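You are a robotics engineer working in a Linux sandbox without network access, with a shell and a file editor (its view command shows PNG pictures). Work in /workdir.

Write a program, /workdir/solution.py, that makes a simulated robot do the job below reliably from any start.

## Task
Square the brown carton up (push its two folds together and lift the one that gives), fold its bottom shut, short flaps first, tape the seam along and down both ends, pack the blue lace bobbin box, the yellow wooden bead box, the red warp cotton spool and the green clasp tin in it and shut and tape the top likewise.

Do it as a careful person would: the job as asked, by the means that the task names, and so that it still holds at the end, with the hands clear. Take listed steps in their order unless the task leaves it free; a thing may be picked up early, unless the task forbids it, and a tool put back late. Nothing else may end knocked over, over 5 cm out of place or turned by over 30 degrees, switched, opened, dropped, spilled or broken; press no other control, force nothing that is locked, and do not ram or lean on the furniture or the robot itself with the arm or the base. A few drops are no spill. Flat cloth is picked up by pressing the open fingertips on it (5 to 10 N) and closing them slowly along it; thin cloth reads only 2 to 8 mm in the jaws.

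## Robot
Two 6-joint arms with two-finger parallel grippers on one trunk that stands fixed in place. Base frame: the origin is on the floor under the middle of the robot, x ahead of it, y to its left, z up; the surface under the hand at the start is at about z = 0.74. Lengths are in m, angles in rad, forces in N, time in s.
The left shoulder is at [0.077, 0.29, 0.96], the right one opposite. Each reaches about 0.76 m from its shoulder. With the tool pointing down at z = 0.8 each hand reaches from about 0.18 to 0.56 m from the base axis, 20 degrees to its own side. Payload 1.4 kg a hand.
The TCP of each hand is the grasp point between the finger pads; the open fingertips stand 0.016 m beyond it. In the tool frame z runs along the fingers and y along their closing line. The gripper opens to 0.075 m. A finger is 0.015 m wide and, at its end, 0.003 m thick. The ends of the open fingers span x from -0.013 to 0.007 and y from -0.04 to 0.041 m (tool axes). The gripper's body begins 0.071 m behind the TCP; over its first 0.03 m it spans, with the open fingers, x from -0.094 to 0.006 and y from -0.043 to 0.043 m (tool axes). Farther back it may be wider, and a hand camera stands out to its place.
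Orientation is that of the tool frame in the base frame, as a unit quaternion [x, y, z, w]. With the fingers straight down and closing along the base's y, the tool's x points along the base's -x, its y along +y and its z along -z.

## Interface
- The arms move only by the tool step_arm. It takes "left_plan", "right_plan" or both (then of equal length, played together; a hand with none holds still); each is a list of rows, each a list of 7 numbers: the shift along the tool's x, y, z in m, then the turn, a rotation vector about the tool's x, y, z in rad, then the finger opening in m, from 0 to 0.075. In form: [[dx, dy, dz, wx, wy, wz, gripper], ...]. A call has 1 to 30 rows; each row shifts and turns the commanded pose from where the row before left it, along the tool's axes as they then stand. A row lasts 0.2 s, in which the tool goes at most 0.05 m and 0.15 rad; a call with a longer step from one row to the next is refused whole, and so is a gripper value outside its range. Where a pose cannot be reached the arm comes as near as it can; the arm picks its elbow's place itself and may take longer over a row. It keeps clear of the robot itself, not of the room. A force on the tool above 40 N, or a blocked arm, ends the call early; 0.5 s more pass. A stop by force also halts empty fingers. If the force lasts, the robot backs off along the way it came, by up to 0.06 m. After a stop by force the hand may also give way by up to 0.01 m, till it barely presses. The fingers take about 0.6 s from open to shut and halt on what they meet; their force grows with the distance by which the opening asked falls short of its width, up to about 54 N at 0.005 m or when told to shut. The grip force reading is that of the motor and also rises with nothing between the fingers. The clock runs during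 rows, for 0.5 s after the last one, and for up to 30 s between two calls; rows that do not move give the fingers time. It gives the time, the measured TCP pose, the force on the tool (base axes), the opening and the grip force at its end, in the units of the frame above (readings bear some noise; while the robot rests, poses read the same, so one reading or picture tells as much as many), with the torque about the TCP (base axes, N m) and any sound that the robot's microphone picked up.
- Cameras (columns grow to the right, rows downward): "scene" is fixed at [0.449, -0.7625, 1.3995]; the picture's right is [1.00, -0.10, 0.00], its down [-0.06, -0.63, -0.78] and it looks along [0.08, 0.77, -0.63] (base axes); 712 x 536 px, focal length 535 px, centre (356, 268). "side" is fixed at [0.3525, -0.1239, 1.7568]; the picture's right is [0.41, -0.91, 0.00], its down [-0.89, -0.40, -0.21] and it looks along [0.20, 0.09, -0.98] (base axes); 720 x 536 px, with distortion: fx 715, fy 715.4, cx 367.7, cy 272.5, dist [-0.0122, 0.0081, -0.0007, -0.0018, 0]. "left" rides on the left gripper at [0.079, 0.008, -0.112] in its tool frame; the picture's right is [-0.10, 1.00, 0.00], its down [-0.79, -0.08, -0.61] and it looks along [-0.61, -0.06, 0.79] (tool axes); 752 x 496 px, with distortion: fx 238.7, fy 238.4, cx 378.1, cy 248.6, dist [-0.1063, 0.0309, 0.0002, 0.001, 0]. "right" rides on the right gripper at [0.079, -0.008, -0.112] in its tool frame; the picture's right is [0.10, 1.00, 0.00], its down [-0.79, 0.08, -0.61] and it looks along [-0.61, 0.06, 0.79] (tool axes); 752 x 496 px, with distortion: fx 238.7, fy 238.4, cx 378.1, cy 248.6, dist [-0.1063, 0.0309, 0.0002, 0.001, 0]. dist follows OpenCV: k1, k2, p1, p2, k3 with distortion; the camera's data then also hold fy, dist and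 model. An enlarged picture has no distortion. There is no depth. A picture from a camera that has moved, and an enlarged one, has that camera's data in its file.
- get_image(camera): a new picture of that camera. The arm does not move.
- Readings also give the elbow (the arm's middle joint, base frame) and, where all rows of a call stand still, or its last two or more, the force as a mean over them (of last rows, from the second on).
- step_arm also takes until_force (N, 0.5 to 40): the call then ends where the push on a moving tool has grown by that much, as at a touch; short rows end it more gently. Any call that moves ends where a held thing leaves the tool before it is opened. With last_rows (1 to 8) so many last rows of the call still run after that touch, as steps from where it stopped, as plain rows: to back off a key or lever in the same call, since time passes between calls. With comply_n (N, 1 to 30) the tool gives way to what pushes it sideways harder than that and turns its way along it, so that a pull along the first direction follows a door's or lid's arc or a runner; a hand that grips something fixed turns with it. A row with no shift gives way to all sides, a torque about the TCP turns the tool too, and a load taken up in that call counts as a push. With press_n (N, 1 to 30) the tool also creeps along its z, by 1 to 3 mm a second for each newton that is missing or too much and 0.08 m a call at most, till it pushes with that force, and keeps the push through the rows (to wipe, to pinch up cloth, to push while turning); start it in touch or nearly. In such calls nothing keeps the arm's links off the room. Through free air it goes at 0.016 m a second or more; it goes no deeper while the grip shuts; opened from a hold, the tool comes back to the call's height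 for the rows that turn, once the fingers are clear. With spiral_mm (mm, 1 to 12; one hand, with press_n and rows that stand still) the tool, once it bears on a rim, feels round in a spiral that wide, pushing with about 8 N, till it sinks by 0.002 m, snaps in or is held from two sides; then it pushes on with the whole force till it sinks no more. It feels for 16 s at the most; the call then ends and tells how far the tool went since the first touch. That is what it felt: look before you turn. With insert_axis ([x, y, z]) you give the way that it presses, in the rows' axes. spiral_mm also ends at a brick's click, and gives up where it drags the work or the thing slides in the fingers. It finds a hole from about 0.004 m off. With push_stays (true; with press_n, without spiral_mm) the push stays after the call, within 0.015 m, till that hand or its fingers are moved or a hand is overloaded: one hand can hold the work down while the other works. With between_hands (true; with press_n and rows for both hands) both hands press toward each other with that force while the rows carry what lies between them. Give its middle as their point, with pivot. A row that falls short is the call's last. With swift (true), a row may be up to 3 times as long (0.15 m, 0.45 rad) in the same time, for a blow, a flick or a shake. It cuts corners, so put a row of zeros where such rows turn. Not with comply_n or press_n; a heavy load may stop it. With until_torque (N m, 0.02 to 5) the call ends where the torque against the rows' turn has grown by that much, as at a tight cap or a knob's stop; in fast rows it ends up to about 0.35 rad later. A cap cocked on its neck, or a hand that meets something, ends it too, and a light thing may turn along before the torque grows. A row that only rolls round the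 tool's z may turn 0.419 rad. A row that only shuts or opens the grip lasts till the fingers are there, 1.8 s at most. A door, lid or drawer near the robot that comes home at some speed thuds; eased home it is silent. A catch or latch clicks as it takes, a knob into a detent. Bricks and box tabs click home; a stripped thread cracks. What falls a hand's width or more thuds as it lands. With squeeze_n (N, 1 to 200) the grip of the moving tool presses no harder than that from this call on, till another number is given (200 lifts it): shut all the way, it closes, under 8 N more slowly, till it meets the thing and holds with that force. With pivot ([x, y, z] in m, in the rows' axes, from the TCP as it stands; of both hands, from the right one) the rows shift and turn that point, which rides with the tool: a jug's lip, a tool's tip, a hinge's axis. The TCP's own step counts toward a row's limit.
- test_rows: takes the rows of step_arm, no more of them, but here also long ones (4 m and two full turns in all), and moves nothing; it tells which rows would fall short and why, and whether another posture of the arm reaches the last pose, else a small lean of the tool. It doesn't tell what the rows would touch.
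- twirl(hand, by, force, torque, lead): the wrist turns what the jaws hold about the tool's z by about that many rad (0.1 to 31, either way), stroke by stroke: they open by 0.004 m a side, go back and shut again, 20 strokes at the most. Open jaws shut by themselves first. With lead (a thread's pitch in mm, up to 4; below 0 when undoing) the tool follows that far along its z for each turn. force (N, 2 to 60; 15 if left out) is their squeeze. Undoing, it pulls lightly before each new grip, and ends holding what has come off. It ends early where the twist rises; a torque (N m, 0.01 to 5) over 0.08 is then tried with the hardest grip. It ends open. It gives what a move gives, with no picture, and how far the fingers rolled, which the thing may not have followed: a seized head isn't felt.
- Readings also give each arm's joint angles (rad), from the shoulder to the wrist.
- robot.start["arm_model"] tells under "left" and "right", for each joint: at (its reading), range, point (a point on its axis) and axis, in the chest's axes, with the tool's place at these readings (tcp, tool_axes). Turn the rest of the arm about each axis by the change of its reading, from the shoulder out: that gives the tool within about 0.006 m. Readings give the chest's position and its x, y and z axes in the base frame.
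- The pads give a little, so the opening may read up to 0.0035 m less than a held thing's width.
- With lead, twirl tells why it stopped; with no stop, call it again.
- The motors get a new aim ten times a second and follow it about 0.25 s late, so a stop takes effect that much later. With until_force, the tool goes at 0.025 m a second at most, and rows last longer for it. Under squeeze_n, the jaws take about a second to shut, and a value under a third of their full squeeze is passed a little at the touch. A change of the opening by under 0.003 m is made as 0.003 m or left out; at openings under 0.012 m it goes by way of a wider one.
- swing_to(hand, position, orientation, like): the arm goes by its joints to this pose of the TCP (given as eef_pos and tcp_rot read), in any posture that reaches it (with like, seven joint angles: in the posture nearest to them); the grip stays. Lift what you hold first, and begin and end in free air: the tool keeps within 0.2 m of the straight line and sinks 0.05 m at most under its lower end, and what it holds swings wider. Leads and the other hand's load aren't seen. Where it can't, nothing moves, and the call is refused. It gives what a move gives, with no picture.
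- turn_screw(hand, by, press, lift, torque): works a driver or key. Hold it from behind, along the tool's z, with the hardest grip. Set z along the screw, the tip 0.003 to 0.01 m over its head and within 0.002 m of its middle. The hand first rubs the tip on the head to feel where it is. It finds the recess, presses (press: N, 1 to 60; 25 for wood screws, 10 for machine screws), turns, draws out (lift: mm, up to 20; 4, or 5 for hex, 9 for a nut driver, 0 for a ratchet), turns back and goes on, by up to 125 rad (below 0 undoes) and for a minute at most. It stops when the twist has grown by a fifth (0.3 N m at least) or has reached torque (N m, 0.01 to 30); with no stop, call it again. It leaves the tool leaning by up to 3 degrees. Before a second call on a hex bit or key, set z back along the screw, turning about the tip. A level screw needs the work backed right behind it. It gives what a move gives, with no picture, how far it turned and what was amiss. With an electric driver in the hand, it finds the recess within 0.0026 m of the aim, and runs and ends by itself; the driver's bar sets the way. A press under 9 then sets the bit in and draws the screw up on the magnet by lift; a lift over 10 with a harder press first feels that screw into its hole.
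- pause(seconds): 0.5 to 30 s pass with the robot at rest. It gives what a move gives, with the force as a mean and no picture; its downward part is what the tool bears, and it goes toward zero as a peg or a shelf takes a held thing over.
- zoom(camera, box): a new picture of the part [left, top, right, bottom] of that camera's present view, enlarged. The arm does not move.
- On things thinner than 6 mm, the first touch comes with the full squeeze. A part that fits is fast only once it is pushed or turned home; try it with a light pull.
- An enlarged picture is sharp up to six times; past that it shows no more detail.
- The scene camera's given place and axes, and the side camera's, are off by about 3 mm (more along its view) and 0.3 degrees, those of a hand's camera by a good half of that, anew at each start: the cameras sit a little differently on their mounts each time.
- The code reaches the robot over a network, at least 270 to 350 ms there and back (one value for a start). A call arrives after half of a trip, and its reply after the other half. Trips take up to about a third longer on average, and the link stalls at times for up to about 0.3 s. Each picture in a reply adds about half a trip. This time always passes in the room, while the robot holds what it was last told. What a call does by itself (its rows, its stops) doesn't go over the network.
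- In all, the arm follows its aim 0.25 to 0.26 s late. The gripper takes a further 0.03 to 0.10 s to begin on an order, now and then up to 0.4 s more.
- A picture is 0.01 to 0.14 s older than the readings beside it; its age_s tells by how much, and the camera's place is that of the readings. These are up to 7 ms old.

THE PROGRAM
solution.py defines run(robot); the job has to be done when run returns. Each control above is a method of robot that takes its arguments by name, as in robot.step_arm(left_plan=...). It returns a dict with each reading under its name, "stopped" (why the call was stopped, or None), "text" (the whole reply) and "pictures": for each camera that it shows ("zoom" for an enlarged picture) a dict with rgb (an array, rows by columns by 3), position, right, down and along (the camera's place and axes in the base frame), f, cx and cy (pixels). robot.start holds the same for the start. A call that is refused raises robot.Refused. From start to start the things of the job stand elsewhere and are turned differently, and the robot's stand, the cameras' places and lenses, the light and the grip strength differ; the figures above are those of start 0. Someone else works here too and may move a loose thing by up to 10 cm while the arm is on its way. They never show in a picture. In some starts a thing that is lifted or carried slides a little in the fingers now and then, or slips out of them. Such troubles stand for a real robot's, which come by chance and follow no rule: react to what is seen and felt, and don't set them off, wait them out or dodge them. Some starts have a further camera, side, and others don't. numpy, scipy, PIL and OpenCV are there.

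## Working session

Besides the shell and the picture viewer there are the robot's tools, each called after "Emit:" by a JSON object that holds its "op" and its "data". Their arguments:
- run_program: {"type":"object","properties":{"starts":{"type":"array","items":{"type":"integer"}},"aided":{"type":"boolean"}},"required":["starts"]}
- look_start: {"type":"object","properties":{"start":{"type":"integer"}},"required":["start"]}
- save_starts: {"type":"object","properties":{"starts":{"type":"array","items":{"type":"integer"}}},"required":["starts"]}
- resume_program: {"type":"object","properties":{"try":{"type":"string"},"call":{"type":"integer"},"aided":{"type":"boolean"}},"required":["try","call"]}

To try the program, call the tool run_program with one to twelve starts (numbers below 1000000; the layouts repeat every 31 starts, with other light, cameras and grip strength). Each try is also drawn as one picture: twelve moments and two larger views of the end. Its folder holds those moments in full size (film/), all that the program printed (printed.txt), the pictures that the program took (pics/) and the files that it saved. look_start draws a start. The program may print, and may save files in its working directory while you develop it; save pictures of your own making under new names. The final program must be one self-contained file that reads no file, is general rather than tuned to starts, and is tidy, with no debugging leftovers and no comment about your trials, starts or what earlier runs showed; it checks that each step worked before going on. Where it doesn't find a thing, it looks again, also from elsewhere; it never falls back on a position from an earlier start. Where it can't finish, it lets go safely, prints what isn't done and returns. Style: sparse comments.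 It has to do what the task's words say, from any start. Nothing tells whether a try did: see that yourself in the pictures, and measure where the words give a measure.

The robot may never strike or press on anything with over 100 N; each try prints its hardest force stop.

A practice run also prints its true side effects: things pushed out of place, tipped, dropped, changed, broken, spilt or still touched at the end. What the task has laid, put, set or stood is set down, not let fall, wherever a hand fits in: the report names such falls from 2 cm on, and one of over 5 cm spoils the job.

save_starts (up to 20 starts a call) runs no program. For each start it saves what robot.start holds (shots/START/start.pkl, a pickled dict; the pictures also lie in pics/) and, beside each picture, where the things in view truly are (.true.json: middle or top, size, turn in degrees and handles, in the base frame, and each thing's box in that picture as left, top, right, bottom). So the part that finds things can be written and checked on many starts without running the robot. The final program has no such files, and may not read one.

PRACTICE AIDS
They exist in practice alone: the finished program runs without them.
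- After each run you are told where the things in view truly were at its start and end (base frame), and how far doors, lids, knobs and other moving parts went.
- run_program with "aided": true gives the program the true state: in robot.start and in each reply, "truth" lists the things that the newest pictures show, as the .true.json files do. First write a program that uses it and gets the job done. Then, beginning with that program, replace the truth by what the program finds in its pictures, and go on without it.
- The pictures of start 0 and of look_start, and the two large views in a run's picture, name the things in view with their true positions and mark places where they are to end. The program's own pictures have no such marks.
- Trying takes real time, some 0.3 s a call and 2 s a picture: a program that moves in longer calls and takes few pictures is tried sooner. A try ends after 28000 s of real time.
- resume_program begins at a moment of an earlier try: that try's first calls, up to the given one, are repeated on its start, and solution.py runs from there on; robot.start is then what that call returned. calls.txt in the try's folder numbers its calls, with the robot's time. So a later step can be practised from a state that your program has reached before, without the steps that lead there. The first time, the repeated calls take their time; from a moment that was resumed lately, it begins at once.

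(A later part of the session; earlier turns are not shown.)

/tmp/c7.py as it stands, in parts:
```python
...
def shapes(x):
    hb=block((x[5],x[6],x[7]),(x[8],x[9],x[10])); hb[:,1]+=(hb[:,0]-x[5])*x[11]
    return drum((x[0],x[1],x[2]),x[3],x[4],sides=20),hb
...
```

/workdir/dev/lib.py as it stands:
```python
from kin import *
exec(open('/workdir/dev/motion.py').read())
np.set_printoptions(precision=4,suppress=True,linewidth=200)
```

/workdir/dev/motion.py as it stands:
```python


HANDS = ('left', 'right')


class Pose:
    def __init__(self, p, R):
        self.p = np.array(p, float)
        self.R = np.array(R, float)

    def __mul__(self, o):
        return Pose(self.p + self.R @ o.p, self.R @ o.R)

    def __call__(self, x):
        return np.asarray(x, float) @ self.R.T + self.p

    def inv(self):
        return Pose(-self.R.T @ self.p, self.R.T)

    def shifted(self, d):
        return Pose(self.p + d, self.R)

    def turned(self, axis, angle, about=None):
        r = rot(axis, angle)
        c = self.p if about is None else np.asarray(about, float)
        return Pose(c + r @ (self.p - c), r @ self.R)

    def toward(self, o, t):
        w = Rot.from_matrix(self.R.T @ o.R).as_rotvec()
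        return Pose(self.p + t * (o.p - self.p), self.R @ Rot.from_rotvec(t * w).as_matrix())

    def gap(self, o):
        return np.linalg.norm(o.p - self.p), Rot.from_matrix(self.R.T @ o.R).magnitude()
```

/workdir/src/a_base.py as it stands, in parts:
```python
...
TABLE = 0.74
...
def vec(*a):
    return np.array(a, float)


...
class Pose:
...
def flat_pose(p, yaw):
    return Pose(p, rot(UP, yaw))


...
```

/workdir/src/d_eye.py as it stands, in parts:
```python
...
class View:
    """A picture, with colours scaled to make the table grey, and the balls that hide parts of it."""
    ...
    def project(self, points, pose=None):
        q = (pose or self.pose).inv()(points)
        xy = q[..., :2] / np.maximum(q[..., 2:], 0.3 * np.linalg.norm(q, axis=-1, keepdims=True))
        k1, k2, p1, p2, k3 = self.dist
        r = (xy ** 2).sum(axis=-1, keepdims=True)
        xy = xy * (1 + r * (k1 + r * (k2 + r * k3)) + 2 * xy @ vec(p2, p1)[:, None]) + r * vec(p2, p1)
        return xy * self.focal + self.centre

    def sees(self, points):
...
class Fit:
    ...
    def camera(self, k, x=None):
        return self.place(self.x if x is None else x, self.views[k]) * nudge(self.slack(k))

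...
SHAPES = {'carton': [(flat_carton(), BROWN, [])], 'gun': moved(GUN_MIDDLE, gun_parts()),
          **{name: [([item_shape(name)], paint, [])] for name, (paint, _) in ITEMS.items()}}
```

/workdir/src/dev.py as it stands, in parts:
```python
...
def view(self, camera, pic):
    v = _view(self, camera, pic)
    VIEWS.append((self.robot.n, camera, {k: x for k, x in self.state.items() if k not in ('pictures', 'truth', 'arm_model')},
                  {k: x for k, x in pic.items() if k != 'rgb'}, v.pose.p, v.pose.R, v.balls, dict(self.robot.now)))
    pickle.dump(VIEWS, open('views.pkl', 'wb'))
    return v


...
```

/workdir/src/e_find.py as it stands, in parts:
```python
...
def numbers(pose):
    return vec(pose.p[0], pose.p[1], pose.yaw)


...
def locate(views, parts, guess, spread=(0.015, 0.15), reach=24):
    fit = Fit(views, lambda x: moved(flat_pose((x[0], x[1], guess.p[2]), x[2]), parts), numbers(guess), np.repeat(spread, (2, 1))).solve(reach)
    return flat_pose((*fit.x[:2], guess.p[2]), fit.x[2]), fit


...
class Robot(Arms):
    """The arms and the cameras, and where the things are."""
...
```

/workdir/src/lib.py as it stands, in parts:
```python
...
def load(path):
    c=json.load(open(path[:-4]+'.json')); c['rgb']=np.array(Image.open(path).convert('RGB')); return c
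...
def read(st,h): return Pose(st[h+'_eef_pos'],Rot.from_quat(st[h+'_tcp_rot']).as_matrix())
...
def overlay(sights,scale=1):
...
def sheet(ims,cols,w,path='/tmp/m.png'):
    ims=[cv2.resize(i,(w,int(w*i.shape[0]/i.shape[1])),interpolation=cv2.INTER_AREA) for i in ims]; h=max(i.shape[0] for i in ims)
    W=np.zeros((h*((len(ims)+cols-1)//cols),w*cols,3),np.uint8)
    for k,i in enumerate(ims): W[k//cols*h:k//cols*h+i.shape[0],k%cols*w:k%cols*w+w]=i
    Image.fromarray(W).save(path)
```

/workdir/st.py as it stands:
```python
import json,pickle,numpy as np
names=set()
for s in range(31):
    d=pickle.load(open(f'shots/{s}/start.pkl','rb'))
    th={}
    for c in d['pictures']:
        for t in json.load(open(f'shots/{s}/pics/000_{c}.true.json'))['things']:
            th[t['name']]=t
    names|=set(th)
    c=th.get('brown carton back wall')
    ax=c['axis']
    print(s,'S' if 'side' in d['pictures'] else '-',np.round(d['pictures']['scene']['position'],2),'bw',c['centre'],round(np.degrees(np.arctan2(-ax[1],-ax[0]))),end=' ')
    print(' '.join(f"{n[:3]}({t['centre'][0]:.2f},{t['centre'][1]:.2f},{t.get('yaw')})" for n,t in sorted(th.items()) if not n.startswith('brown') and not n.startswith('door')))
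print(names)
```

Emit:
{"op": "run_program", "data": {"starts": [24,25,27,28,17,19], "aided": true}}

```text
start 24: the program ran to its end; ended at 42 s after 20 calls; force stops 0; side effects: none; picture: runs/043_start24/film.png
truly, at the start (base frame, m): brown carton middle [0.395, -0.1, 0.741], turned -90.0 degrees; blue lace bobbin box middle [0.352, 0.221, 0.754], turned -176.0 degrees; brown carton inside top [0.35, -0.1, 0.813], turned -90.0 degrees; yellow wooden bead box middle [0.601, 0.135, 0.758], turned -154.0 degrees; red warp cotton spool middle [0.259, 0.109, 0.761], turned -59.0 degrees; green clasp tin middle [0.489, 0.201, 0.757], turned -168.0 degrees; brown carton left bottom flap middle [0.313, -0.07, 0.747], turned to 0.0 degrees (shut 90.0, open 0.0); brown carton front bottom flap middle [0.31, -0.1, 0.741], turned to 0.0 degrees (shut 90.0, open 0.0); brown carton left wall middle [0.395, -0.07, 0.747], turned to 2.0 degrees (shut 90.0, open 0.0); brown carton back bottom flap middle [0.309, -0.24, 0.75], turned to 0.0 degrees (shut 90.0, open 0.0); brown carton back wall middle [0.395, -0.24, 0.75], turned to 178.0 degrees (shut 90.0, open 0.0); brown carton left top flap middle [0.477, -0.07, 0.747], turned to 0.0 degrees (shut 90.0, open 0.0); brown carton front top flap middle [0.48, -0.1, 0.741], turned to 0.0 degrees (shut 90.0, open 0.0); brown carton back top flap middle [0.48, -0.24, 0.75], turned to 0.0 degrees (shut 90.0, open 0.0); red tape gun middle [0.414, -0.486, 0.769], turned 10.0 degrees; door lever middle [0.089, 0.522, 1.021], turned to -0.0 degrees (shut 0.0, open 40.0)
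truly, at the end (base frame, m): brown carton middle [0.395, -0.1, 0.741], turned -90.0 degrees; blue lace bobbin box middle [0.352, 0.221, 0.754], turned -176.0 degrees; brown carton inside top [0.35, -0.1, 0.813], turned -90.0 degrees; yellow wooden bead box middle [0.601, 0.135, 0.758], turned -154.0 degrees; red warp cotton spool middle [0.259, 0.109, 0.761], turned -59.0 degrees; green clasp tin middle [0.489, 0.201, 0.757], turned -168.0 degrees; brown carton back wall middle [0.395, -0.24, 0.75], turned to 178.0 degrees (shut 90.0, open 0.0); brown carton back bottom flap middle [0.309, -0.24, 0.75], turned to 0.0 degrees (shut 90.0, open 0.0); brown carton left wall middle [0.395, -0.07, 0.747], turned to 2.0 degrees (shut 90.0, open 0.0); brown carton left bottom flap middle [0.313, -0.07, 0.747], turned to 0.0 degrees (shut 90.0, open 0.0); brown carton back top flap middle [0.48, -0.24, 0.75], turned to 0.0 degrees (shut 90.0, open 0.0); brown carton left top flap middle [0.477, -0.07, 0.747], turned to 0.0 degrees (shut 90.0, open 0.0); brown carton front bottom flap middle [0.31, -0.1, 0.741], turned to 0.0 degrees (shut 90.0, open 0.0); brown carton front top flap middle [0.48, -0.1, 0.741], turned to 0.0 degrees (shut 90.0, open 0.0); red tape gun middle [0.414, -0.486, 0.769], turned 10.0 degrees; carton leaflet middle [0.764, -0.17, 0.873], turned -90.0 degrees
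truly, parts that move: brown carton left bottom flap turns from 90 (shut) to 0 (open) degrees: 0 at the start, 0 to 0 on the way, 0 at the end; brown carton front bottom flap turns from 90 (shut) to 0 (open) degrees: 0 at the start, 0 to 0 on the way, 0 at the end; brown carton left wall turns from 90 (shut) to 0 (open) degrees: 2 at the start, 2 to 2 on the way, 2 at the end; brown carton back bottom flap turns from 90 (shut) to 0 (open) degrees: 0 at the start, 0 to 0 on the way, 0 at the end; brown carton back wall turns from 90 (shut) to 0 (open) degrees: 178 at the start, 178 to 178 on the way, 178 at the end; brown carton left top flap turns from 90 (shut) to 0 (open) degrees: 0 at the start, 0 to 0 on the way, 0 at the end; brown carton front top flap turns from 90 (shut) to 0 (open) degrees: 0 at the start, 0 to 0 on the way, 0 at the end; brown carton back top flap turns from 90 (shut) to 0 (open) degrees: 0 at the start, 0 to 0 on the way, 0 at the end

start 25: the program ran to its end; ended at 42 s after 20 calls; force stops 0; side effects: none; picture: runs/043_start25/film.png
truly, at the start (base frame, m): brown carton middle [0.405, -0.062, 0.741], turned -79.0 degrees; blue lace bobbin box middle [0.415, 0.271, 0.754], turned 134.0 degrees; brown carton inside top [0.361, -0.07, 0.813], turned -79.0 degrees; yellow wooden bead box middle [0.578, 0.128, 0.758], turned -104.0 degrees; red warp cotton spool middle [0.393, 0.162, 0.761], turned -52.0 degrees; green clasp tin middle [0.563, 0.233, 0.757], turned -91.0 degrees; brown carton front bottom flap middle [0.321, -0.078, 0.741], turned to 0.0 degrees (shut 90.0, open 0.0); brown carton left bottom flap middle [0.318, -0.047, 0.747], turned to 0.0 degrees (shut 90.0, open 0.0); brown carton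 back bottom flap middle [0.347, -0.215, 0.75], turned to 0.0 degrees (shut 90.0, open 0.0); brown carton left wall middle [0.399, -0.032, 0.747], turned to 2.0 degrees (shut 90.0, open 0.0); brown carton back wall middle [0.431, -0.199, 0.75], turned to 178.0 degrees (shut 90.0, open 0.0); brown carton right bottom flap middle [0.356, -0.244, 0.744], turned to -0.0 degrees (shut 90.0, open 0.0); brown carton right wall middle [0.437, -0.229, 0.744], turned to 2.0 degrees (shut 90.0, open 0.0); brown carton left top flap middle [0.479, -0.016, 0.747], turned to 0.0 degrees (shut 90.0, open 0.0); brown carton front top flap middle [0.488, -0.045, 0.741], turned to 0.0 degrees (shut 90.0, open 0.0); brown carton back top flap middle [0.515, -0.183, 0.75], turned to 0.0 degrees (shut 90.0, open 0.0)
truly, at the end (base frame, m): brown carton middle [0.405, -0.062, 0.741], turned -79.0 degrees; blue lace bobbin box middle [0.415, 0.271, 0.754], turned 134.0 degrees; brown carton inside top [0.361, -0.07, 0.813], turned -79.0 degrees; yellow wooden bead box middle [0.578, 0.128, 0.758], turned -104.0 degrees; red warp cotton spool middle [0.393, 0.162, 0.761], turned -52.0 degrees; green clasp tin middle [0.563, 0.233, 0.757], turned -91.0 degrees; brown carton right bottom flap middle [0.356, -0.244, 0.744], turned to -0.0 degrees (shut 90.0, open 0.0); brown carton back bottom flap middle [0.347, -0.215, 0.75], turned to 0.0 degrees (shut 90.0, open 0.0); brown carton left wall middle [0.399, -0.032, 0.747], turned to 2.0 degrees (shut 90.0, open 0.0); brown carton right wall middle [0.437, -0.229, 0.744], turned to 2.0 degrees (shut 90.0, open 0.0); brown carton left bottom flap middle [0.318, -0.047, 0.747], turned to 0.0 degrees (shut 90.0, open 0.0); brown carton back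 wall middle [0.431, -0.199, 0.75], turned to 178.0 degrees (shut 90.0, open 0.0); brown carton left top flap middle [0.479, -0.016, 0.747], turned to 0.0 degrees (shut 90.0, open 0.0); brown carton front bottom flap middle [0.321, -0.078, 0.741], turned to 0.0 degrees (shut 90.0, open 0.0); brown carton front top flap middle [0.488, -0.045, 0.741], turned to 0.0 degrees (shut 90.0, open 0.0); brown carton right top flap middle [0.517, -0.213, 0.744], turned to -0.0 degrees (shut 90.0, open 0.0)
truly, parts that move: brown carton front bottom flap turns from 90 (shut) to 0 (open) degrees: 0 at the start, 0 to 0 on the way, 0 at the end; brown carton left bottom flap turns from 90 (shut) to 0 (open) degrees: 0 at the start, 0 to 0 on the way, 0 at the end; brown carton back bottom flap turns from 90 (shut) to 0 (open) degrees: 0 at the start, 0 to 0 on the way, 0 at the end; brown carton left wall turns from 90 (shut) to 0 (open) degrees: 2 at the start, 2 to 2 on the way, 2 at the end; brown carton back wall turns from 90 (shut) to 0 (open) degrees: 178 at the start, 178 to 178 on the way, 178 at the end; brown carton right bottom flap turns from 90 (shut) to 0 (open) degrees: -0 at the start, -0 to -0 on the way, -0 at the end; brown carton right wall turns from 90 (shut) to 0 (open) degrees: 2 at the start, 2 to 2 on the way, 2 at the end; brown carton left top flap turns from 90 (shut) to 0 (open) degrees: 0 at the start, 0 to 0 on the way, 0 at the end

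start 27: the program ran to its end; ended at 42 s after 20 calls; force stops 0; side effects: none; picture: runs/043_start27/film.png
truly, at the start (base frame, m): blue lace bobbin box middle [0.439, 0.243, 0.754], turned -130.0 degrees; brown carton inside top [0.425, 0.058, 0.813], turned -93.0 degrees; yellow wooden bead box middle [0.662, 0.261, 0.758], turned -20.0 degrees; red warp cotton spool middle [0.544, 0.256, 0.761], turned 105.0 degrees; green clasp tin middle [0.721, 0.126, 0.757], turned -51.0 degrees; brown carton back bottom flap middle [0.376, -0.08, 0.75], turned to 0.0 degrees (shut 90.0, open 0.0); brown carton right bottom flap middle [0.378, -0.11, 0.744], turned to -0.0 degrees (shut 90.0, open 0.0); brown carton back wall middle [0.462, -0.084, 0.75], turned to 178.0 degrees (shut 90.0, open 0.0); brown carton right wall middle [0.46, -0.115, 0.744], turned to 2.0 degrees (shut 90.0, open 0.0); brown carton front bottom flap middle [0.384, 0.06, 0.741], turned to 0.0 degrees (shut 90.0, open 0.0); brown carton left bottom flap middle [0.389, 0.09, 0.747], turned to 0.0 degrees (shut 90.0, open 0.0); brown carton back top flap middle [0.547, -0.089, 0.75], turned to 0.0 degrees (shut 90.0, open 0.0); brown carton left wall middle [0.471, 0.085, 0.747], turned to 2.0 degrees (shut 90.0, open 0.0); brown carton right top flap middle [0.542, -0.119, 0.744], turned to -0.0 degrees (shut 90.0, open 0.0); brown carton front top flap middle [0.554, 0.051, 0.741], turned to 0.0 degrees (shut 90.0, open 0.0); brown carton left top flap middle [0.553, 0.081, 0.747], turned to 0.0 degrees (shut 90.0, open 0.0)
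truly, at the end (base frame, m): blue lace bobbin box middle [0.439, 0.243, 0.754], turned -130.0 degrees; brown carton inside top [0.425, 0.058, 0.813], turned -93.0 degrees; yellow wooden bead box middle [0.662, 0.261, 0.758], turned -20.0 degrees; red warp cotton spool middle [0.544, 0.256, 0.761], turned 105.0 degrees; green clasp tin middle [0.721, 0.126, 0.757], turned -51.0 degrees; brown carton front bottom flap middle [0.384, 0.06, 0.741], turned to 0.0 degrees (shut 90.0, open 0.0); brown carton left bottom flap middle [0.389, 0.09, 0.747], turned to 0.0 degrees (shut 90.0, open 0.0); brown carton back bottom flap middle [0.376, -0.08, 0.75], turned to 0.0 degrees (shut 90.0, open 0.0); brown carton left wall middle [0.471, 0.085, 0.747], turned to 2.0 degrees (shut 90.0, open 0.0); brown carton right bottom flap middle [0.378, -0.11, 0.744], turned to -0.0 degrees (shut 90.0, open 0.0); brown carton back wall middle [0.462, -0.084, 0.75], turned to 178.0 degrees (shut 90.0, open 0.0); brown carton right wall middle [0.46, -0.115, 0.744], turned to 2.0 degrees (shut 90.0, open 0.0); brown carton left top flap middle [0.553, 0.081, 0.747], turned to 0.0 degrees (shut 90.0, open 0.0); brown carton front top flap middle [0.554, 0.051, 0.741], turned to 0.0 degrees (shut 90.0, open 0.0); brown carton back top flap middle [0.547, -0.089, 0.75], turned to 0.0 degrees (shut 90.0, open 0.0); brown carton right top flap middle [0.542, -0.119, 0.744], turned to -0.0 degrees (shut 90.0, open 0.0)
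truly, parts that move: brown carton back bottom flap turns from 90 (shut) to 0 (open) degrees: 0 at the start, 0 to 0 on the way, 0 at the end; brown carton right bottom flap turns from 90 (shut) to 0 (open) degrees: -0 at the start, -0 to -0 on the way, -0 at the end; brown carton back wall turns from 90 (shut) to 0 (open) degrees: 178 at the start, 178 to 178 on the way, 178 at the end; brown carton right wall turns from 90 (shut) to 0 (open) degrees: 2 at the start, 2 to 2 on the way, 2 at the end; brown carton front bottom flap turns from 90 (shut) to 0 (open) degrees: 0 at the start, 0 to 0 on the way, 0 at the end; brown carton left bottom flap turns from 90 (shut) to 0 (open) degrees: 0 at the start, 0 to 0 on the way, 0 at the end; brown carton back top flap turns from 90 (shut) to 0 (open) degrees: 0 at the start, 0 to 0 on the way, 0 at the end; brown carton left wall turns from 90 (shut) to 0 (open) degrees: 2 at the start, 2 to 2 on the way, 2 at the end

start 28: the program ran to its end; ended at 41 s after 20 calls; force stops 0; side effects: none; picture: runs/043_start28/film.png
truly, at the start (base frame, m): blue lace bobbin box middle [0.377, 0.17, 0.754], turned -75.0 degrees; brown carton inside top [0.447, -0.054, 0.813], turned -80.0 degrees; yellow wooden bead box middle [0.61, 0.326, 0.758], turned -130.0 degrees; red warp cotton spool middle [0.459, 0.118, 0.761], turned 93.0 degrees; green clasp tin middle [0.378, 0.304, 0.757], turned 79.0 degrees; brown carton front bottom flap middle [0.407, -0.061, 0.741], turned to 0.0 degrees (shut 90.0, open 0.0); brown carton left bottom flap middle [0.405, -0.03, 0.747], turned to 0.0 degrees (shut 90.0, open 0.0); brown carton back bottom flap middle [0.43, -0.198, 0.75], turned to 0.0 degrees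 (shut 90.0, open 0.0); brown carton left wall middle [0.486, -0.017, 0.747], turned to 2.0 degrees (shut 90.0, open 0.0); brown carton back wall middle [0.515, -0.184, 0.75], turned to 178.0 degrees (shut 90.0, open 0.0); brown carton left top flap middle [0.567, -0.003, 0.747], turned to 0.0 degrees (shut 90.0, open 0.0); brown carton front top flap middle [0.575, -0.032, 0.741], turned to 0.0 degrees (shut 90.0, open 0.0); brown carton back top flap middle [0.599, -0.17, 0.75], turned to 0.0 degrees (shut 90.0, open 0.0); red tape gun middle [0.512, -0.419, 0.769], turned -11.0 degrees
truly, at the end (base frame, m): blue lace bobbin box middle [0.377, 0.17, 0.754], turned -75.0 degrees; brown carton inside top [0.447, -0.054, 0.813], turned -80.0 degrees; yellow wooden bead box middle [0.61, 0.326, 0.758], turned -130.0 degrees; red warp cotton spool middle [0.459, 0.118, 0.761], turned 93.0 degrees; green clasp tin middle [0.378, 0.304, 0.757], turned 79.0 degrees; brown carton left bottom flap middle [0.405, -0.03, 0.747], turned to 0.0 degrees (shut 90.0, open 0.0); brown carton front bottom flap middle [0.407, -0.061, 0.741], turned to 0.0 degrees (shut 90.0, open 0.0); brown carton back bottom flap middle [0.43, -0.198, 0.75], turned to 0.0 degrees (shut 90.0, open 0.0); brown carton left wall middle [0.486, -0.017, 0.747], turned to 2.0 degrees (shut 90.0, open 0.0); brown carton back wall middle [0.515, -0.184, 0.75], turned to 178.0 degrees (shut 90.0, open 0.0); brown carton left top flap middle [0.567, -0.003, 0.747], turned to 0.0 degrees (shut 90.0, open 0.0); red tape gun middle [0.512, -0.419, 0.769], turned -11.0 degrees; brown carton front top flap middle [0.575, -0.032, 0.741], turned to 0.0 degrees (shut 90.0, open 0.0); brown carton back top flap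 middle [0.599, -0.17, 0.75], turned to 0.0 degrees (shut 90.0, open 0.0); carton leaflet middle [0.81, -0.03, 0.873], turned -106.0 degrees
truly, parts that move: brown carton front bottom flap turns from 90 (shut) to 0 (open) degrees: 0 at the start, 0 to 0 on the way, 0 at the end; brown carton left bottom flap turns from 90 (shut) to 0 (open) degrees: 0 at the start, 0 to 0 on the way, 0 at the end; brown carton back bottom flap turns from 90 (shut) to 0 (open) degrees: 0 at the start, 0 to 0 on the way, 0 at the end; brown carton left wall turns from 90 (shut) to 0 (open) degrees: 2 at the start, 2 to 2 on the way, 2 at the end; brown carton back wall turns from 90 (shut) to 0 (open) degrees: 178 at the start, 178 to 178 on the way, 178 at the end; brown carton left top flap turns from 90 (shut) to 0 (open) degrees: 0 at the start, 0 to 0 on the way, 0 at the end; brown carton front top flap turns from 90 (shut) to 0 (open) degrees: 0 at the start, 0 to 0 on the way, 0 at the end; brown carton back top flap turns from 90 (shut) to 0 (open) degrees: 0 at the start, 0 to 0 on the way, 0 at the end

start 17: the program ran to its end; ended at 41 s after 20 calls; force stops 0; side effects: none; picture: runs/043_start17/film.png
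truly, at the start (base frame, m): brown carton middle [0.387, -0.157, 0.741], turned -65.0 degrees; blue lace bobbin box middle [0.375, 0.101, 0.754], turned 76.0 degrees; brown carton inside top [0.346, -0.176, 0.813], turned -65.0 degrees; yellow wooden bead box middle [0.484, 0.027, 0.758], turned -54.0 degrees; red warp cotton spool middle [0.619, -0.105, 0.761], turned -52.0 degrees; green clasp tin middle [0.545, 0.135, 0.757], turned 13.0 degrees; brown carton front bottom flap middle [0.309, -0.193, 0.741], turned to 0.0 degrees (shut 90.0, open 0.0); brown carton left bottom flap middle [0.3, -0.164, 0.747], turned to 0.0 degrees (shut 90.0, open 0.0); brown carton back bottom flap middle [0.369, -0.32, 0.75], turned to 0.0 degrees (shut 90.0, open 0.0); brown carton left wall middle [0.374, -0.129, 0.747], turned to 2.0 degrees (shut 90.0, open 0.0); brown carton back wall middle [0.446, -0.283, 0.75], turned to 178.0 degrees (shut 90.0, open 0.0); brown carton right bottom flap middle [0.385, -0.345, 0.744], turned to -0.0 degrees (shut 90.0, open 0.0); brown carton left top flap middle [0.448, -0.095, 0.747], turned to 0.0 degrees (shut 90.0, open 0.0); brown carton front top flap middle [0.464, -0.12, 0.741], turned to 0.0 degrees (shut 90.0, open 0.0); brown carton back top flap middle [0.523, -0.247, 0.75], turned to 0.0 degrees (shut 90.0, open 0.0); red tape gun middle [0.465, -0.5, 0.769], turned 16.0 degrees
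truly, at the end (base frame, m): brown carton middle [0.387, -0.157, 0.741], turned -65.0 degrees; blue lace bobbin box middle [0.375, 0.101, 0.754], turned 76.0 degrees; brown carton inside top [0.346, -0.176, 0.813], turned -65.0 degrees; yellow wooden bead box middle [0.484, 0.027, 0.758], turned -54.0 degrees; red warp cotton spool middle [0.619, -0.105, 0.761], turned -52.0 degrees; green clasp tin middle [0.545, 0.135, 0.757], turned 13.0 degrees; brown carton back bottom flap middle [0.369, -0.32, 0.75], turned to 0.0 degrees (shut 90.0, open 0.0); brown carton right bottom flap middle [0.385, -0.345, 0.744], turned to -0.0 degrees (shut 90.0, open 0.0); brown carton back wall middle [0.446, -0.283, 0.75], turned to 178.0 degrees (shut 90.0, open 0.0); brown carton front bottom flap middle [0.309, -0.193, 0.741], turned to 0.0 degrees (shut 90.0, open 0.0); brown carton left bottom flap middle [0.3, -0.164, 0.747], turned to 0.0 degrees (shut 90.0, open 0.0); brown carton left top flap middle [0.448, -0.095, 0.747], turned to 0.0 degrees (shut 90.0, open 0.0); brown carton left wall middle [0.374, -0.129, 0.747], turned to 2.0 degrees (shut 90.0, open 0.0); brown carton front top flap middle [0.464, -0.12, 0.741], turned to 0.0 degrees (shut 90.0, open 0.0); brown carton back top flap middle [0.523, -0.247, 0.75], turned to 0.0 degrees (shut 90.0, open 0.0); red tape gun middle [0.465, -0.5, 0.769], turned 16.0 degrees
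truly, parts that move: brown carton front bottom flap turns from 90 (shut) to 0 (open) degrees: 0 at the start, 0 to 0 on the way, 0 at the end; brown carton left bottom flap turns from 90 (shut) to 0 (open) degrees: 0 at the start, 0 to 0 on the way, 0 at the end; brown carton back bottom flap turns from 90 (shut) to 0 (open) degrees: 0 at the start, 0 to 0 on the way, 0 at the end; brown carton left wall turns from 90 (shut) to 0 (open) degrees: 2 at the start, 2 to 2 on the way, 2 at the end; brown carton back wall turns from 90 (shut) to 0 (open) degrees: 178 at the start, 178 to 178 on the way, 178 at the end; brown carton right bottom flap turns from 90 (shut) to 0 (open) degrees: -0 at the start, -0 to -0 on the way, -0 at the end; brown carton left top flap turns from 90 (shut) to 0 (open) degrees: 0 at the start, 0 to 0 on the way, 0 at the end; brown carton front top flap turns from 90 (shut) to 0 (open) degrees: 0 at the start, 0 to 0 on the way, 0 at the end

start 19: the program ran to its end; ended at 40 s after 20 calls; force stops 0; side effects: none; picture: runs/043_start19/film.png
truly, at the start (base frame, m): brown carton middle [0.374, -0.228, 0.741], turned -153.0 degrees; blue lace bobbin box middle [0.618, 0.063, 0.754], turned 108.0 degrees; brown carton inside top [0.354, -0.188, 0.813], turned -153.0 degrees; yellow wooden bead box middle [0.571, -0.07, 0.758], turned -60.0 degrees; red warp cotton spool middle [0.338, -0.002, 0.761], turned -71.0 degrees; green clasp tin middle [0.481, 0.022, 0.757], turned -154.0 degrees; brown carton left wall middle [0.401, -0.215, 0.747], turned to 2.0 degrees (shut 90.0, open 0.0); brown carton front bottom flap middle [0.336, -0.152, 0.741], turned to 0.0 degrees (shut 90.0, open 0.0); brown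 carton left bottom flap middle [0.364, -0.141, 0.747], turned to 0.0 degrees (shut 90.0, open 0.0); brown carton back wall middle [0.249, -0.291, 0.75], turned to 178.0 degrees (shut 90.0, open 0.0); brown carton back bottom flap middle [0.211, -0.215, 0.75], turned to 0.0 degrees (shut 90.0, open 0.0); brown carton left top flap middle [0.438, -0.288, 0.747], turned to 0.0 degrees (shut 90.0, open 0.0); brown carton front top flap middle [0.413, -0.305, 0.741], turned to 0.0 degrees (shut 90.0, open 0.0); brown carton right bottom flap middle [0.186, -0.231, 0.744], turned to -0.0 degrees (shut 90.0, open 0.0); brown carton back top flap middle [0.288, -0.367, 0.75], turned to 0.0 degrees (shut 90.0, open 0.0); door middle [0.369, 0.652, 0.999], turned to 0.0 degrees (shut 0.0, open 100.0)
truly, at the end (base frame, m): blue lace bobbin box middle [0.618, 0.063, 0.754], turned 108.0 degrees; brown carton inside top [0.354, -0.188, 0.813], turned -153.0 degrees; yellow wooden bead box middle [0.571, -0.07, 0.758], turned -60.0 degrees; red warp cotton spool middle [0.338, -0.002, 0.761], turned -71.0 degrees; green clasp tin middle [0.481, 0.022, 0.757], turned -154.0 degrees; brown carton front top flap middle [0.413, -0.305, 0.741], turned to 0.0 degrees (shut 90.0, open 0.0); brown carton left top flap middle [0.438, -0.288, 0.747], turned to 0.0 degrees (shut 90.0, open 0.0); brown carton left wall middle [0.401, -0.215, 0.747], turned to 2.0 degrees (shut 90.0, open 0.0); brown carton back top flap middle [0.288, -0.367, 0.75], turned to 0.0 degrees (shut 90.0, open 0.0); brown carton back wall middle [0.249, -0.291, 0.75], turned to 178.0 degrees (shut 90.0, open 0.0); brown carton right top flap middle [0.259, -0.378, 0.744], turned to -0.0 degrees (shut 90.0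, open 0.0); brown carton front bottom flap middle [0.336, -0.152, 0.741], turned to 0.0 degrees (shut 90.0, open 0.0); brown carton left bottom flap middle [0.364, -0.141, 0.747], turned to 0.0 degrees (shut 90.0, open 0.0); brown carton back bottom flap middle [0.211, -0.215, 0.75], turned to 0.0 degrees (shut 90.0, open 0.0); brown carton right bottom flap middle [0.186, -0.231, 0.744], turned to -0.0 degrees (shut 90.0, open 0.0); carton leaflet middle [0.528, -0.531, 0.873], turned -130.0 degrees
truly, parts that move: brown carton left wall turns from 90 (shut) to 0 (open) degrees: 2 at the start, 2 to 2 on the way, 2 at the end; brown carton front bottom flap turns from 90 (shut) to 0 (open) degrees: 0 at the start, 0 to 0 on the way, 0 at the end; brown carton left bottom flap turns from 90 (shut) to 0 (open) degrees: 0 at the start, 0 to 0 on the way, 0 at the end; brown carton back wall turns from 90 (shut) to 0 (open) degrees: 178 at the start, 178 to 178 on the way, 178 at the end; brown carton back bottom flap turns from 90 (shut) to 0 (open) degrees: 0 at the start, 0 to 0 on the way, 0 at the end; brown carton left top flap turns from 90 (shut) to 0 (open) degrees: 0 at the start, 0 to 0 on the way, 0 at the end; brown carton front top flap turns from 90 (shut) to 0 (open) degrees: 0 at the start, 0 to 0 on the way, 0 at the end; brown carton right bottom flap turns from 90 (shut) to 0 (open) degrees: -0 at the start, -0 to -0 on the way, -0 at the end
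```

```bash
cd /workdir; for d in $(ls -d runs/* | tail -6); do echo $d; grep -v '^#\|route' $d/log.txt | cut -c1-330; done
```

```text
runs/043_start17
   arm right [ 0.4155 -0.2204  0.4442  0.0019  0.0053 -0.002  -0.0377 -0.0082  0.0453 -0.0067 -0.0053  0.001  -0.0013 -0.0001 -0.0007] 0.6461212559073665
   arm left [ 0.4179 -0.2213  0.4449  0.0096 -0.0141 -0.0063 -0.0708  0.021   0.0502 -0.0208  0.002  -0.0055  0.0003  0.0003 -0.0021] 0.7329024343325684
   find carton [ 0.4166 -0.221   0.4437] 0.69 1892
   find gun [ 0.467  -0.4988  0.2937] 0.86 540
   find blue lace bobbin box [0.3735 0.1013 1.3351] 0.91 531
   find yellow wooden bead box [0.4828 0.0271 2.2091] 0.94 474
   find red warp cotton spool [ 0.6188 -0.1044  1.8339] 0.77 231
   find green clasp tin [ 0.5423  0.1352 -0.0468] 0.47 119
   all [ 0.0101 -0.0072 -0.0087 -0.0726  0.0233  0.0433 -0.0182  0.0017 -0.0025  0.0009  0.0002 -0.0035] [-0.0004  0.0023 -0.0022 -0.0411 -0.0121  0.0468 -0.0055 -0.0083  0.001  -0.0016 -0.0004  0.0011] 0.76 [0.74 0.76 0.84 0.59 0.77 0.69 0.75 0.7  0.81 0.82 0.82 0.74 0.8  0.71 0.88 0.68]
carton [ 0.4194 -0.2219  0.4386]
gun [ 0.4686 -0.5005  0.2897]
blue lace bobbin box [0.3771 0.1007 1.3317]
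yellow wooden bead box [0.4867 0.0258 2.2078]
red warp cotton spool [ 0.6224 -0.1072  1.8333]
green clasp tin [ 0.548   0.1345 -0.0455]
== MARK cal call 20
runs/043_start19
   arm right [ 0.3122 -0.2589  2.0277  0.0025 -0.029   0.0074 -0.0391  0.0082  0.0117 -0.0134 -0.0036  0.0009  0.0023  0.0018  0.005 ] 0.563990300886993
   arm left [ 0.3099 -0.2582  2.0346  0.0102  0.0029  0.0061 -0.0147  0.0481  0.0128  0.0027 -0.004   0.0056  0.0003  0.0006  0.0013] 0.5778981193983994
   find carton [ 0.3117 -0.2601 -1.1076] 0.63 1361
   find gun [ 0.1593 -0.5262  0.3247] 0.06 12
   find gun [ 0.1577 -0.5972 -0.9399] 0.18 29
   find gun [ 0.2259 -0.5877 -0.5128] 0.08 19
   find blue lace bobbin box [0.6246 0.0642 1.8684] 0.67 271
   find yellow wooden bead box [ 0.5752 -0.0699  2.0884] 0.9 382
   find red warp cotton spool [ 0.1286 -0.5531  1.569 ] 0.26 9
   find red warp cotton spool [ 0.34   -0.0007  0.2657] 0.69 263
   find green clasp tin [ 0.4856  0.0222 -0.0251] 0.43 155
   all [ 0.0051  0.0085 -0.0019  0.0014  0.044   0.0335  0.0018 -0.0016  0.002   0.0015  0.0018 -0.0003] [ 0.0038 -0.0051  0.0007 -0.0208  0.0109  0.0104 -0.003   0.001   0.0008  0.0006  0.0017  0.0009] 0.67 [0.77 0.71 0.61 0.68 0.62 0.71 0.7  0.68 0.6  0.62 0.66 0.71 0.65 0.67 0.67 0.65]
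carton [ 0.313  -0.2578 -1.1036]
blue lace bobbin box [0.6207 0.067  1.8845]
yellow wooden bead box [ 0.5736 -0.0668  2.0945]
red warp cotton spool [0.3395 0.0004 0.2415]
green clasp tin [ 0.4836  0.0251 -0.0124]
== MARK cal call 20
runs/043_start24
   arm right [ 0.3963 -0.1661  0.0003  0.0058  0.0101 -0.0058 -0.0132  0.0122 -0.0019  0.0005  0.004  -0.0012 -0.0033  0.0004  0.0025] 0.7249565290396919
   arm left [ 0.3951 -0.1659  0.0056 -0.0025  0.0004  0.0097  0.0425  0.0054 -0.0211  0.0105  0.0049 -0.001   0.0011 -0.0016  0.0003] 0.830617593048694
   find carton [ 0.3955 -0.166   0.003 ] 0.77 2201
   find gun [ 0.4163 -0.4815  0.188 ] 0.85 462
   find blue lace bobbin box [0.3514 0.2256 0.067 ] 0.86 484
   find yellow wooden bead box [0.6004 0.1403 0.4625] 0.89 326
   find red warp cotton spool [0.2587 0.1139 1.2116] 0.8 234
   find green clasp tin [0.488  0.2058 0.03  ] 0.47 137
   all [-0.0014  0.0038  0.0064  0.0475  0.0089 -0.0242  0.013   0.0027  0.0014  0.0015 -0.0021 -0.0012] [ 0.0075  0.0042 -0.0024 -0.0144  0.0127 -0.0014 -0.0003  0.002  -0.0014 -0.0034  0.0005  0.0034] 0.79 [0.79 0.76 0.82 0.88 0.79 0.69 0.83 0.61 0.79 0.84 0.87 0.76 0.9  0.68 0.78 0.68]
carton [ 0.3957 -0.1673  0.0018]
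gun [ 0.4155 -0.4816  0.1875]
blue lace bobbin box [0.3525 0.2257 0.0635]
yellow wooden bead box [0.6017 0.1392 0.4469]
red warp cotton spool [0.2594 0.1131 1.199 ]
green clasp tin [0.4901 0.2055 0.0425]
== MARK cal call 20
runs/043_start25
   arm right [ 0.2026 -0.6286 -0.0189  0.0017 -0.0013 -0.0042 -0.0076  0.0116 -0.0552  0.0026 -0.0005  0.0009 -0.0001 -0.0001  0.    ] 0.3129807582012266
   arm left [ 0.2017 -0.6285 -0.0149  0.001  -0.0026 -0.0022  0.0014 -0.014  -0.0002 -0.     -0.      0.0023 -0.0013 -0.0009 -0.0006] 0.27312293740288496
   find carton [ 0.4259 -0.1337  0.1711] 0.52 1558
   find carton [ 0.2017 -0.6354 -0.0177] 0.28 80
   find carton [ 0.2023 -0.5773 -3.1416] 0.22 81
   find gun [ 0.5268 -0.458   0.0985] 0.84 592
   find blue lace bobbin box [0.4234 0.264  2.3344] 0.72 308
   find yellow wooden bead box [0.5907 0.1178 1.3071] 0.84 309
   find red warp cotton spool [0.4031 0.1567 1.2547] 0.62 219
   find green clasp tin [ 0.5771  0.2243 -0.0568] 0.36 86
   all [-0.0077  0.0045 -0.0035  0.0282 -0.0281  0.0065  0.0071  0.0035  0.0009  0.0013 -0.0011 -0.002 ] [ 0.0019  0.002  -0.0032  0.0191  0.001  -0.0721  0.0054 -0.0008 -0.0003  0.0011  0.0012 -0.0002] 0.66 [0.67 0.63 0.67 0.68 0.74 0.56 0.76 0.54 0.61 0.73 0.76 0.69 0.6  0.58 0.62 0.59]
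carton [ 0.4203 -0.1309  0.1845]
gun [ 0.5241 -0.454   0.1406]
blue lace bobbin box [0.4169 0.2728 2.3303]
yellow wooden bead box [0.5812 0.1284 1.324 ]
red warp cotton spool [0.3942 0.163  1.267 ]
== MARK cal call 20
runs/043_start27
   arm right [ 0.4606 -0.0103 -0.0538 -0.0053  0.0075  0.0132  0.0502 -0.0225  0.0587  0.0134 -0.0018  0.0013  0.0021 -0.0021  0.0001] 0.5108123967805617
   arm left [ 0.4633 -0.012  -0.0555 -0.0003  0.0003 -0.0048 -0.0499 -0.0226  0.0117 -0.0107  0.0099  0.0005  0.0023 -0.0014 -0.0024] 0.5139814453577671
   find carton [ 0.4621 -0.0112 -0.0549] 0.5 1343
   find carton [ 0.2412 -0.6344  3.1386] 0.14 48
   find carton [ 0.2638 -0.7231 -1.838 ] 0.05 17
   find gun [ 0.6103 -0.3662  0.3964] 0.92 906
   find blue lace bobbin box [0.4388 0.2482 0.8691] 0.85 382
   find yellow wooden bead box [0.6594 0.2635 2.7819] 0.88 217
   find red warp cotton spool [ 0.5063 -0.4466  1.9066] 0.36 80
   find red warp cotton spool [ 0.5789 -0.4056  1.8402] 0.41 119
   find red warp cotton spool [0.5424 0.2597 1.8381] 0.73 173
   find green clasp tin [0.7163 0.1282 0.0239] 0.47 94
   all [-0.0064  0.0019 -0.0062 -0.0505 -0.0197  0.0066 -0.0144  0.0071  0.0019  0.0016 -0.0007 -0.0022] [-0.0042  0.001   0.0097  0.0562 -0.0182  0.0604  0.0138 -0.0026 -0.0001  0.0021 -0.0011  0.0003] 0.66 [0.7  0.57 0.71 0.75 0.71 0.64 0.71 0.62 0.63 0.57 0.63 0.61 0.63 0.66 0.62 0.67]
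carton [ 0.4641 -0.0116 -0.0565]
gun [ 0.6115 -0.3671  0.3945]
blue lace bobbin box [0.4389 0.2485 0.8712]
yellow wooden bead box [0.661  0.265  2.7882]
red warp cotton spool [0.5428 0.2606 1.8191]
green clasp tin [0.7194 0.129  0.0241]
== MARK cal call 20
runs/043_start28
   arm right [ 0.5007 -0.113   0.1705 -0.0005  0.0064  0.0001 -0.0132 -0.0139  0.0206 -0.0021 -0.0019  0.0031  0.0009  0.0005 -0.0013] 0.7632333284140086
   arm left [ 0.5014 -0.1137  0.1714  0.0029 -0.0001  0.0024 -0.0179  0.014  -0.0065 -0.0053  0.0043  0.0035  0.0032  0.0005 -0.0004] 0.750196797953552
   find carton [ 0.5011 -0.1134  0.1707] 0.76 2132
   find gun [ 0.512  -0.4169 -0.1733] 0.87 662
   find blue lace bobbin box [0.3754 0.1737 1.8359] 0.84 496
   find yellow wooden bead box [0.6054 0.3278 0.8635] 0.87 170
   find red warp cotton spool [ 0.4673 -0.4347  0.3049] 0.42 76
   find red warp cotton spool [0.4563 0.1214 1.2216] 0.69 219
   find green clasp tin [0.3766 0.3081 0.0254] 0.38 99
   all [ 0.0001  0.009  -0.0022 -0.0178  0.0154 -0.0093 -0.0049  0.0031  0.0047  0.0039  0.0008 -0.0029] [-0.0015  0.0069 -0.0008 -0.0142 -0.0137  0.0201 -0.0014 -0.0017  0.0029  0.0007  0.0005 -0.0007] 0.79 [0.81 0.83 0.78 0.73 0.8  0.76 0.78 0.77 0.74 0.82 0.84 0.84 0.82 0.73 0.82 0.76]
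carton [ 0.5026 -0.113   0.17  ]
gun [ 0.5139 -0.417  -0.1756]
blue lace bobbin box [0.3771 0.1744 1.836 ]
yellow wooden bead box [0.609  0.3297 0.8659]
red warp cotton spool [0.4583 0.1218 1.2098]
== MARK cal call 20
```

```bash
cd /workdir/src; ls ../runs/043_start25 ../runs/043_start25/pics | head -40; cat >> lib.py <<'E'
def run_dir(tag):
    return sorted(glob.glob(f'/workdir/runs/{tag}*'))[-1]
def recorded(tag):
    d=run_dir(tag); V=pickle.load(open(d+'/views.pkl','rb')); out=[]
    for n,cam,st,meta,p,R,balls,now in V:
        f=f'{d}/pics/{n:03d}_{cam}.png'
        if not os.path.exists(f): f=f'{d}/pics/{n:03d}_zoom.png'
        pic=dict(meta); pic['rgb']=np.array(Image.open(f).convert('RGB')); out.append((n,cam,st,pic,Pose(p,R),balls,now))
    return out
def resurvey(tag):
    R=recorded(tag)
    class B: pass
    b=B(); b.start=dict(R[0][2]); b.start['pictures']={r[1]:r[3] for r in R if r[0]==0}
    A=Robot(b); views=[]
    for n,cam,st,pic,*_ in R:
        if n>21: break
        A.state=st; views.append(A.view(cam,pic))
    T={}
    for r in R[:16][::-1]: T.update(r[6])
    return A,views,T
def as_seen(tag,calls=None):
    out=[]
    for n,cam,st,pic,P,balls,now in recorded(tag):
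        if calls is None or n in calls:
            v=View(pic,P,balls,cam); v.n=n; v.now=now; v.state=st; out.append(v)
    return out
def paint_fit(fit,scale=1):
    return overlay([(v,fit.camera(k),s,p,o) for k,v in enumerate(fit.views) for s,p,o in fit.shapes(fit.x)],scale)
def crop(view,im,centre,size):
    s=im.shape[1]/view.rgb.shape[1]; u,v=view.project(np.array([centre]))[0]*s; w=size*view.focal[0]/np.linalg.norm(centre-view.pose.p)*s
    M=np.array([[150/w,0,150-150*u/w],[0,150/w,150-150*v/w]]); return cv2.warpAffine(im,M,(300,300),flags=cv2.INTER_AREA)
E
cat > /tmp/t1.py <<'E'
exec(open('/workdir/src/lib.py').read())
ims=[]
for tag in '043_start28','043_start25':
    A,views,T=resurvey(tag)
    g=flat_pose(vec(*T['green clasp tin']['centre'][:2],TABLE),0)
    pose,fit=locate(views,SHAPES['green clasp tin'],g)
    print(numbers(pose),g.p,fit.support)
    I=paint_fit(fit,4)
    ims+=[crop(v,i,g.p+(0,0,.02),0.05) for v,i in zip(views,I) if v.sees(g.p[None]).all()][:6]
sheet(ims,6,220)
E
python3 /tmp/t1.py; python3 - <<'E'
import json,glob
for s in (19,):
  for f in glob.glob(f'/workdir/shots/{s}/pics/*.true.json'):
    print(f,[(t['name'],t.get('centre'),t.get('yaw')) for t in json.load(open(f))['things'] if 'gun' in t['name'] or 'leaf' in t['name']])
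E
python3 /workdir/st.py | cut -c1-150
```

```text
../runs/043_start25:
calls.txt
ck_cal.txt
film
film.png
log.txt
pics
printed.txt
rec.pkl
solution.py
views.pkl

../runs/043_start25/pics:
000_left.json
000_left.png
000_right.json
000_right.png
000_scene.json
000_scene.png
000_side.json
000_side.png
002_left.json
002_left.png
003_right.json
003_right.png
006_left.json
006_left.png
007_right.json
007_right.png
010_left.json
010_left.png
011_right.json
011_right.png
014_left.json
014_left.png
015_right.json
015_right.png
019_left.json
019_left.png
020_right.json
/workdir/shots/19/pics/000_side.true.json []
/workdir/shots/19/pics/000_scene.true.json []
/workdir/shots/19/pics/000_right.true.json []
/workdir/shots/19/pics/000_left.true.json []Traceback (most recent call last):
  File "/tmp/t1.py", line 4, in <module>
    A,views,T=resurvey(tag)
              ~~~~~~~~^^^^^
  File "<string>", line 42, in resurvey
  File "<string>", line 39, in recorded
    fp = builtins.open(filename, "rb")
FileNotFoundError: [Errno 2] No such file or directory: '/workdir/runs/043_start28/pics/005_zoom.png'
Traceback (most recent call last):
  File "/workdir/st.py", line 4, in <module>
    d=pickle.load(open(f'shots/{s}/start.pkl','rb'))
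                  ~~~~^^^^^^^^^^^^^^^^^^^^^^^^^^^^^
FileNotFoundError: [Errno 2] No such file or directory: 'shots/0/start.pkl'
```

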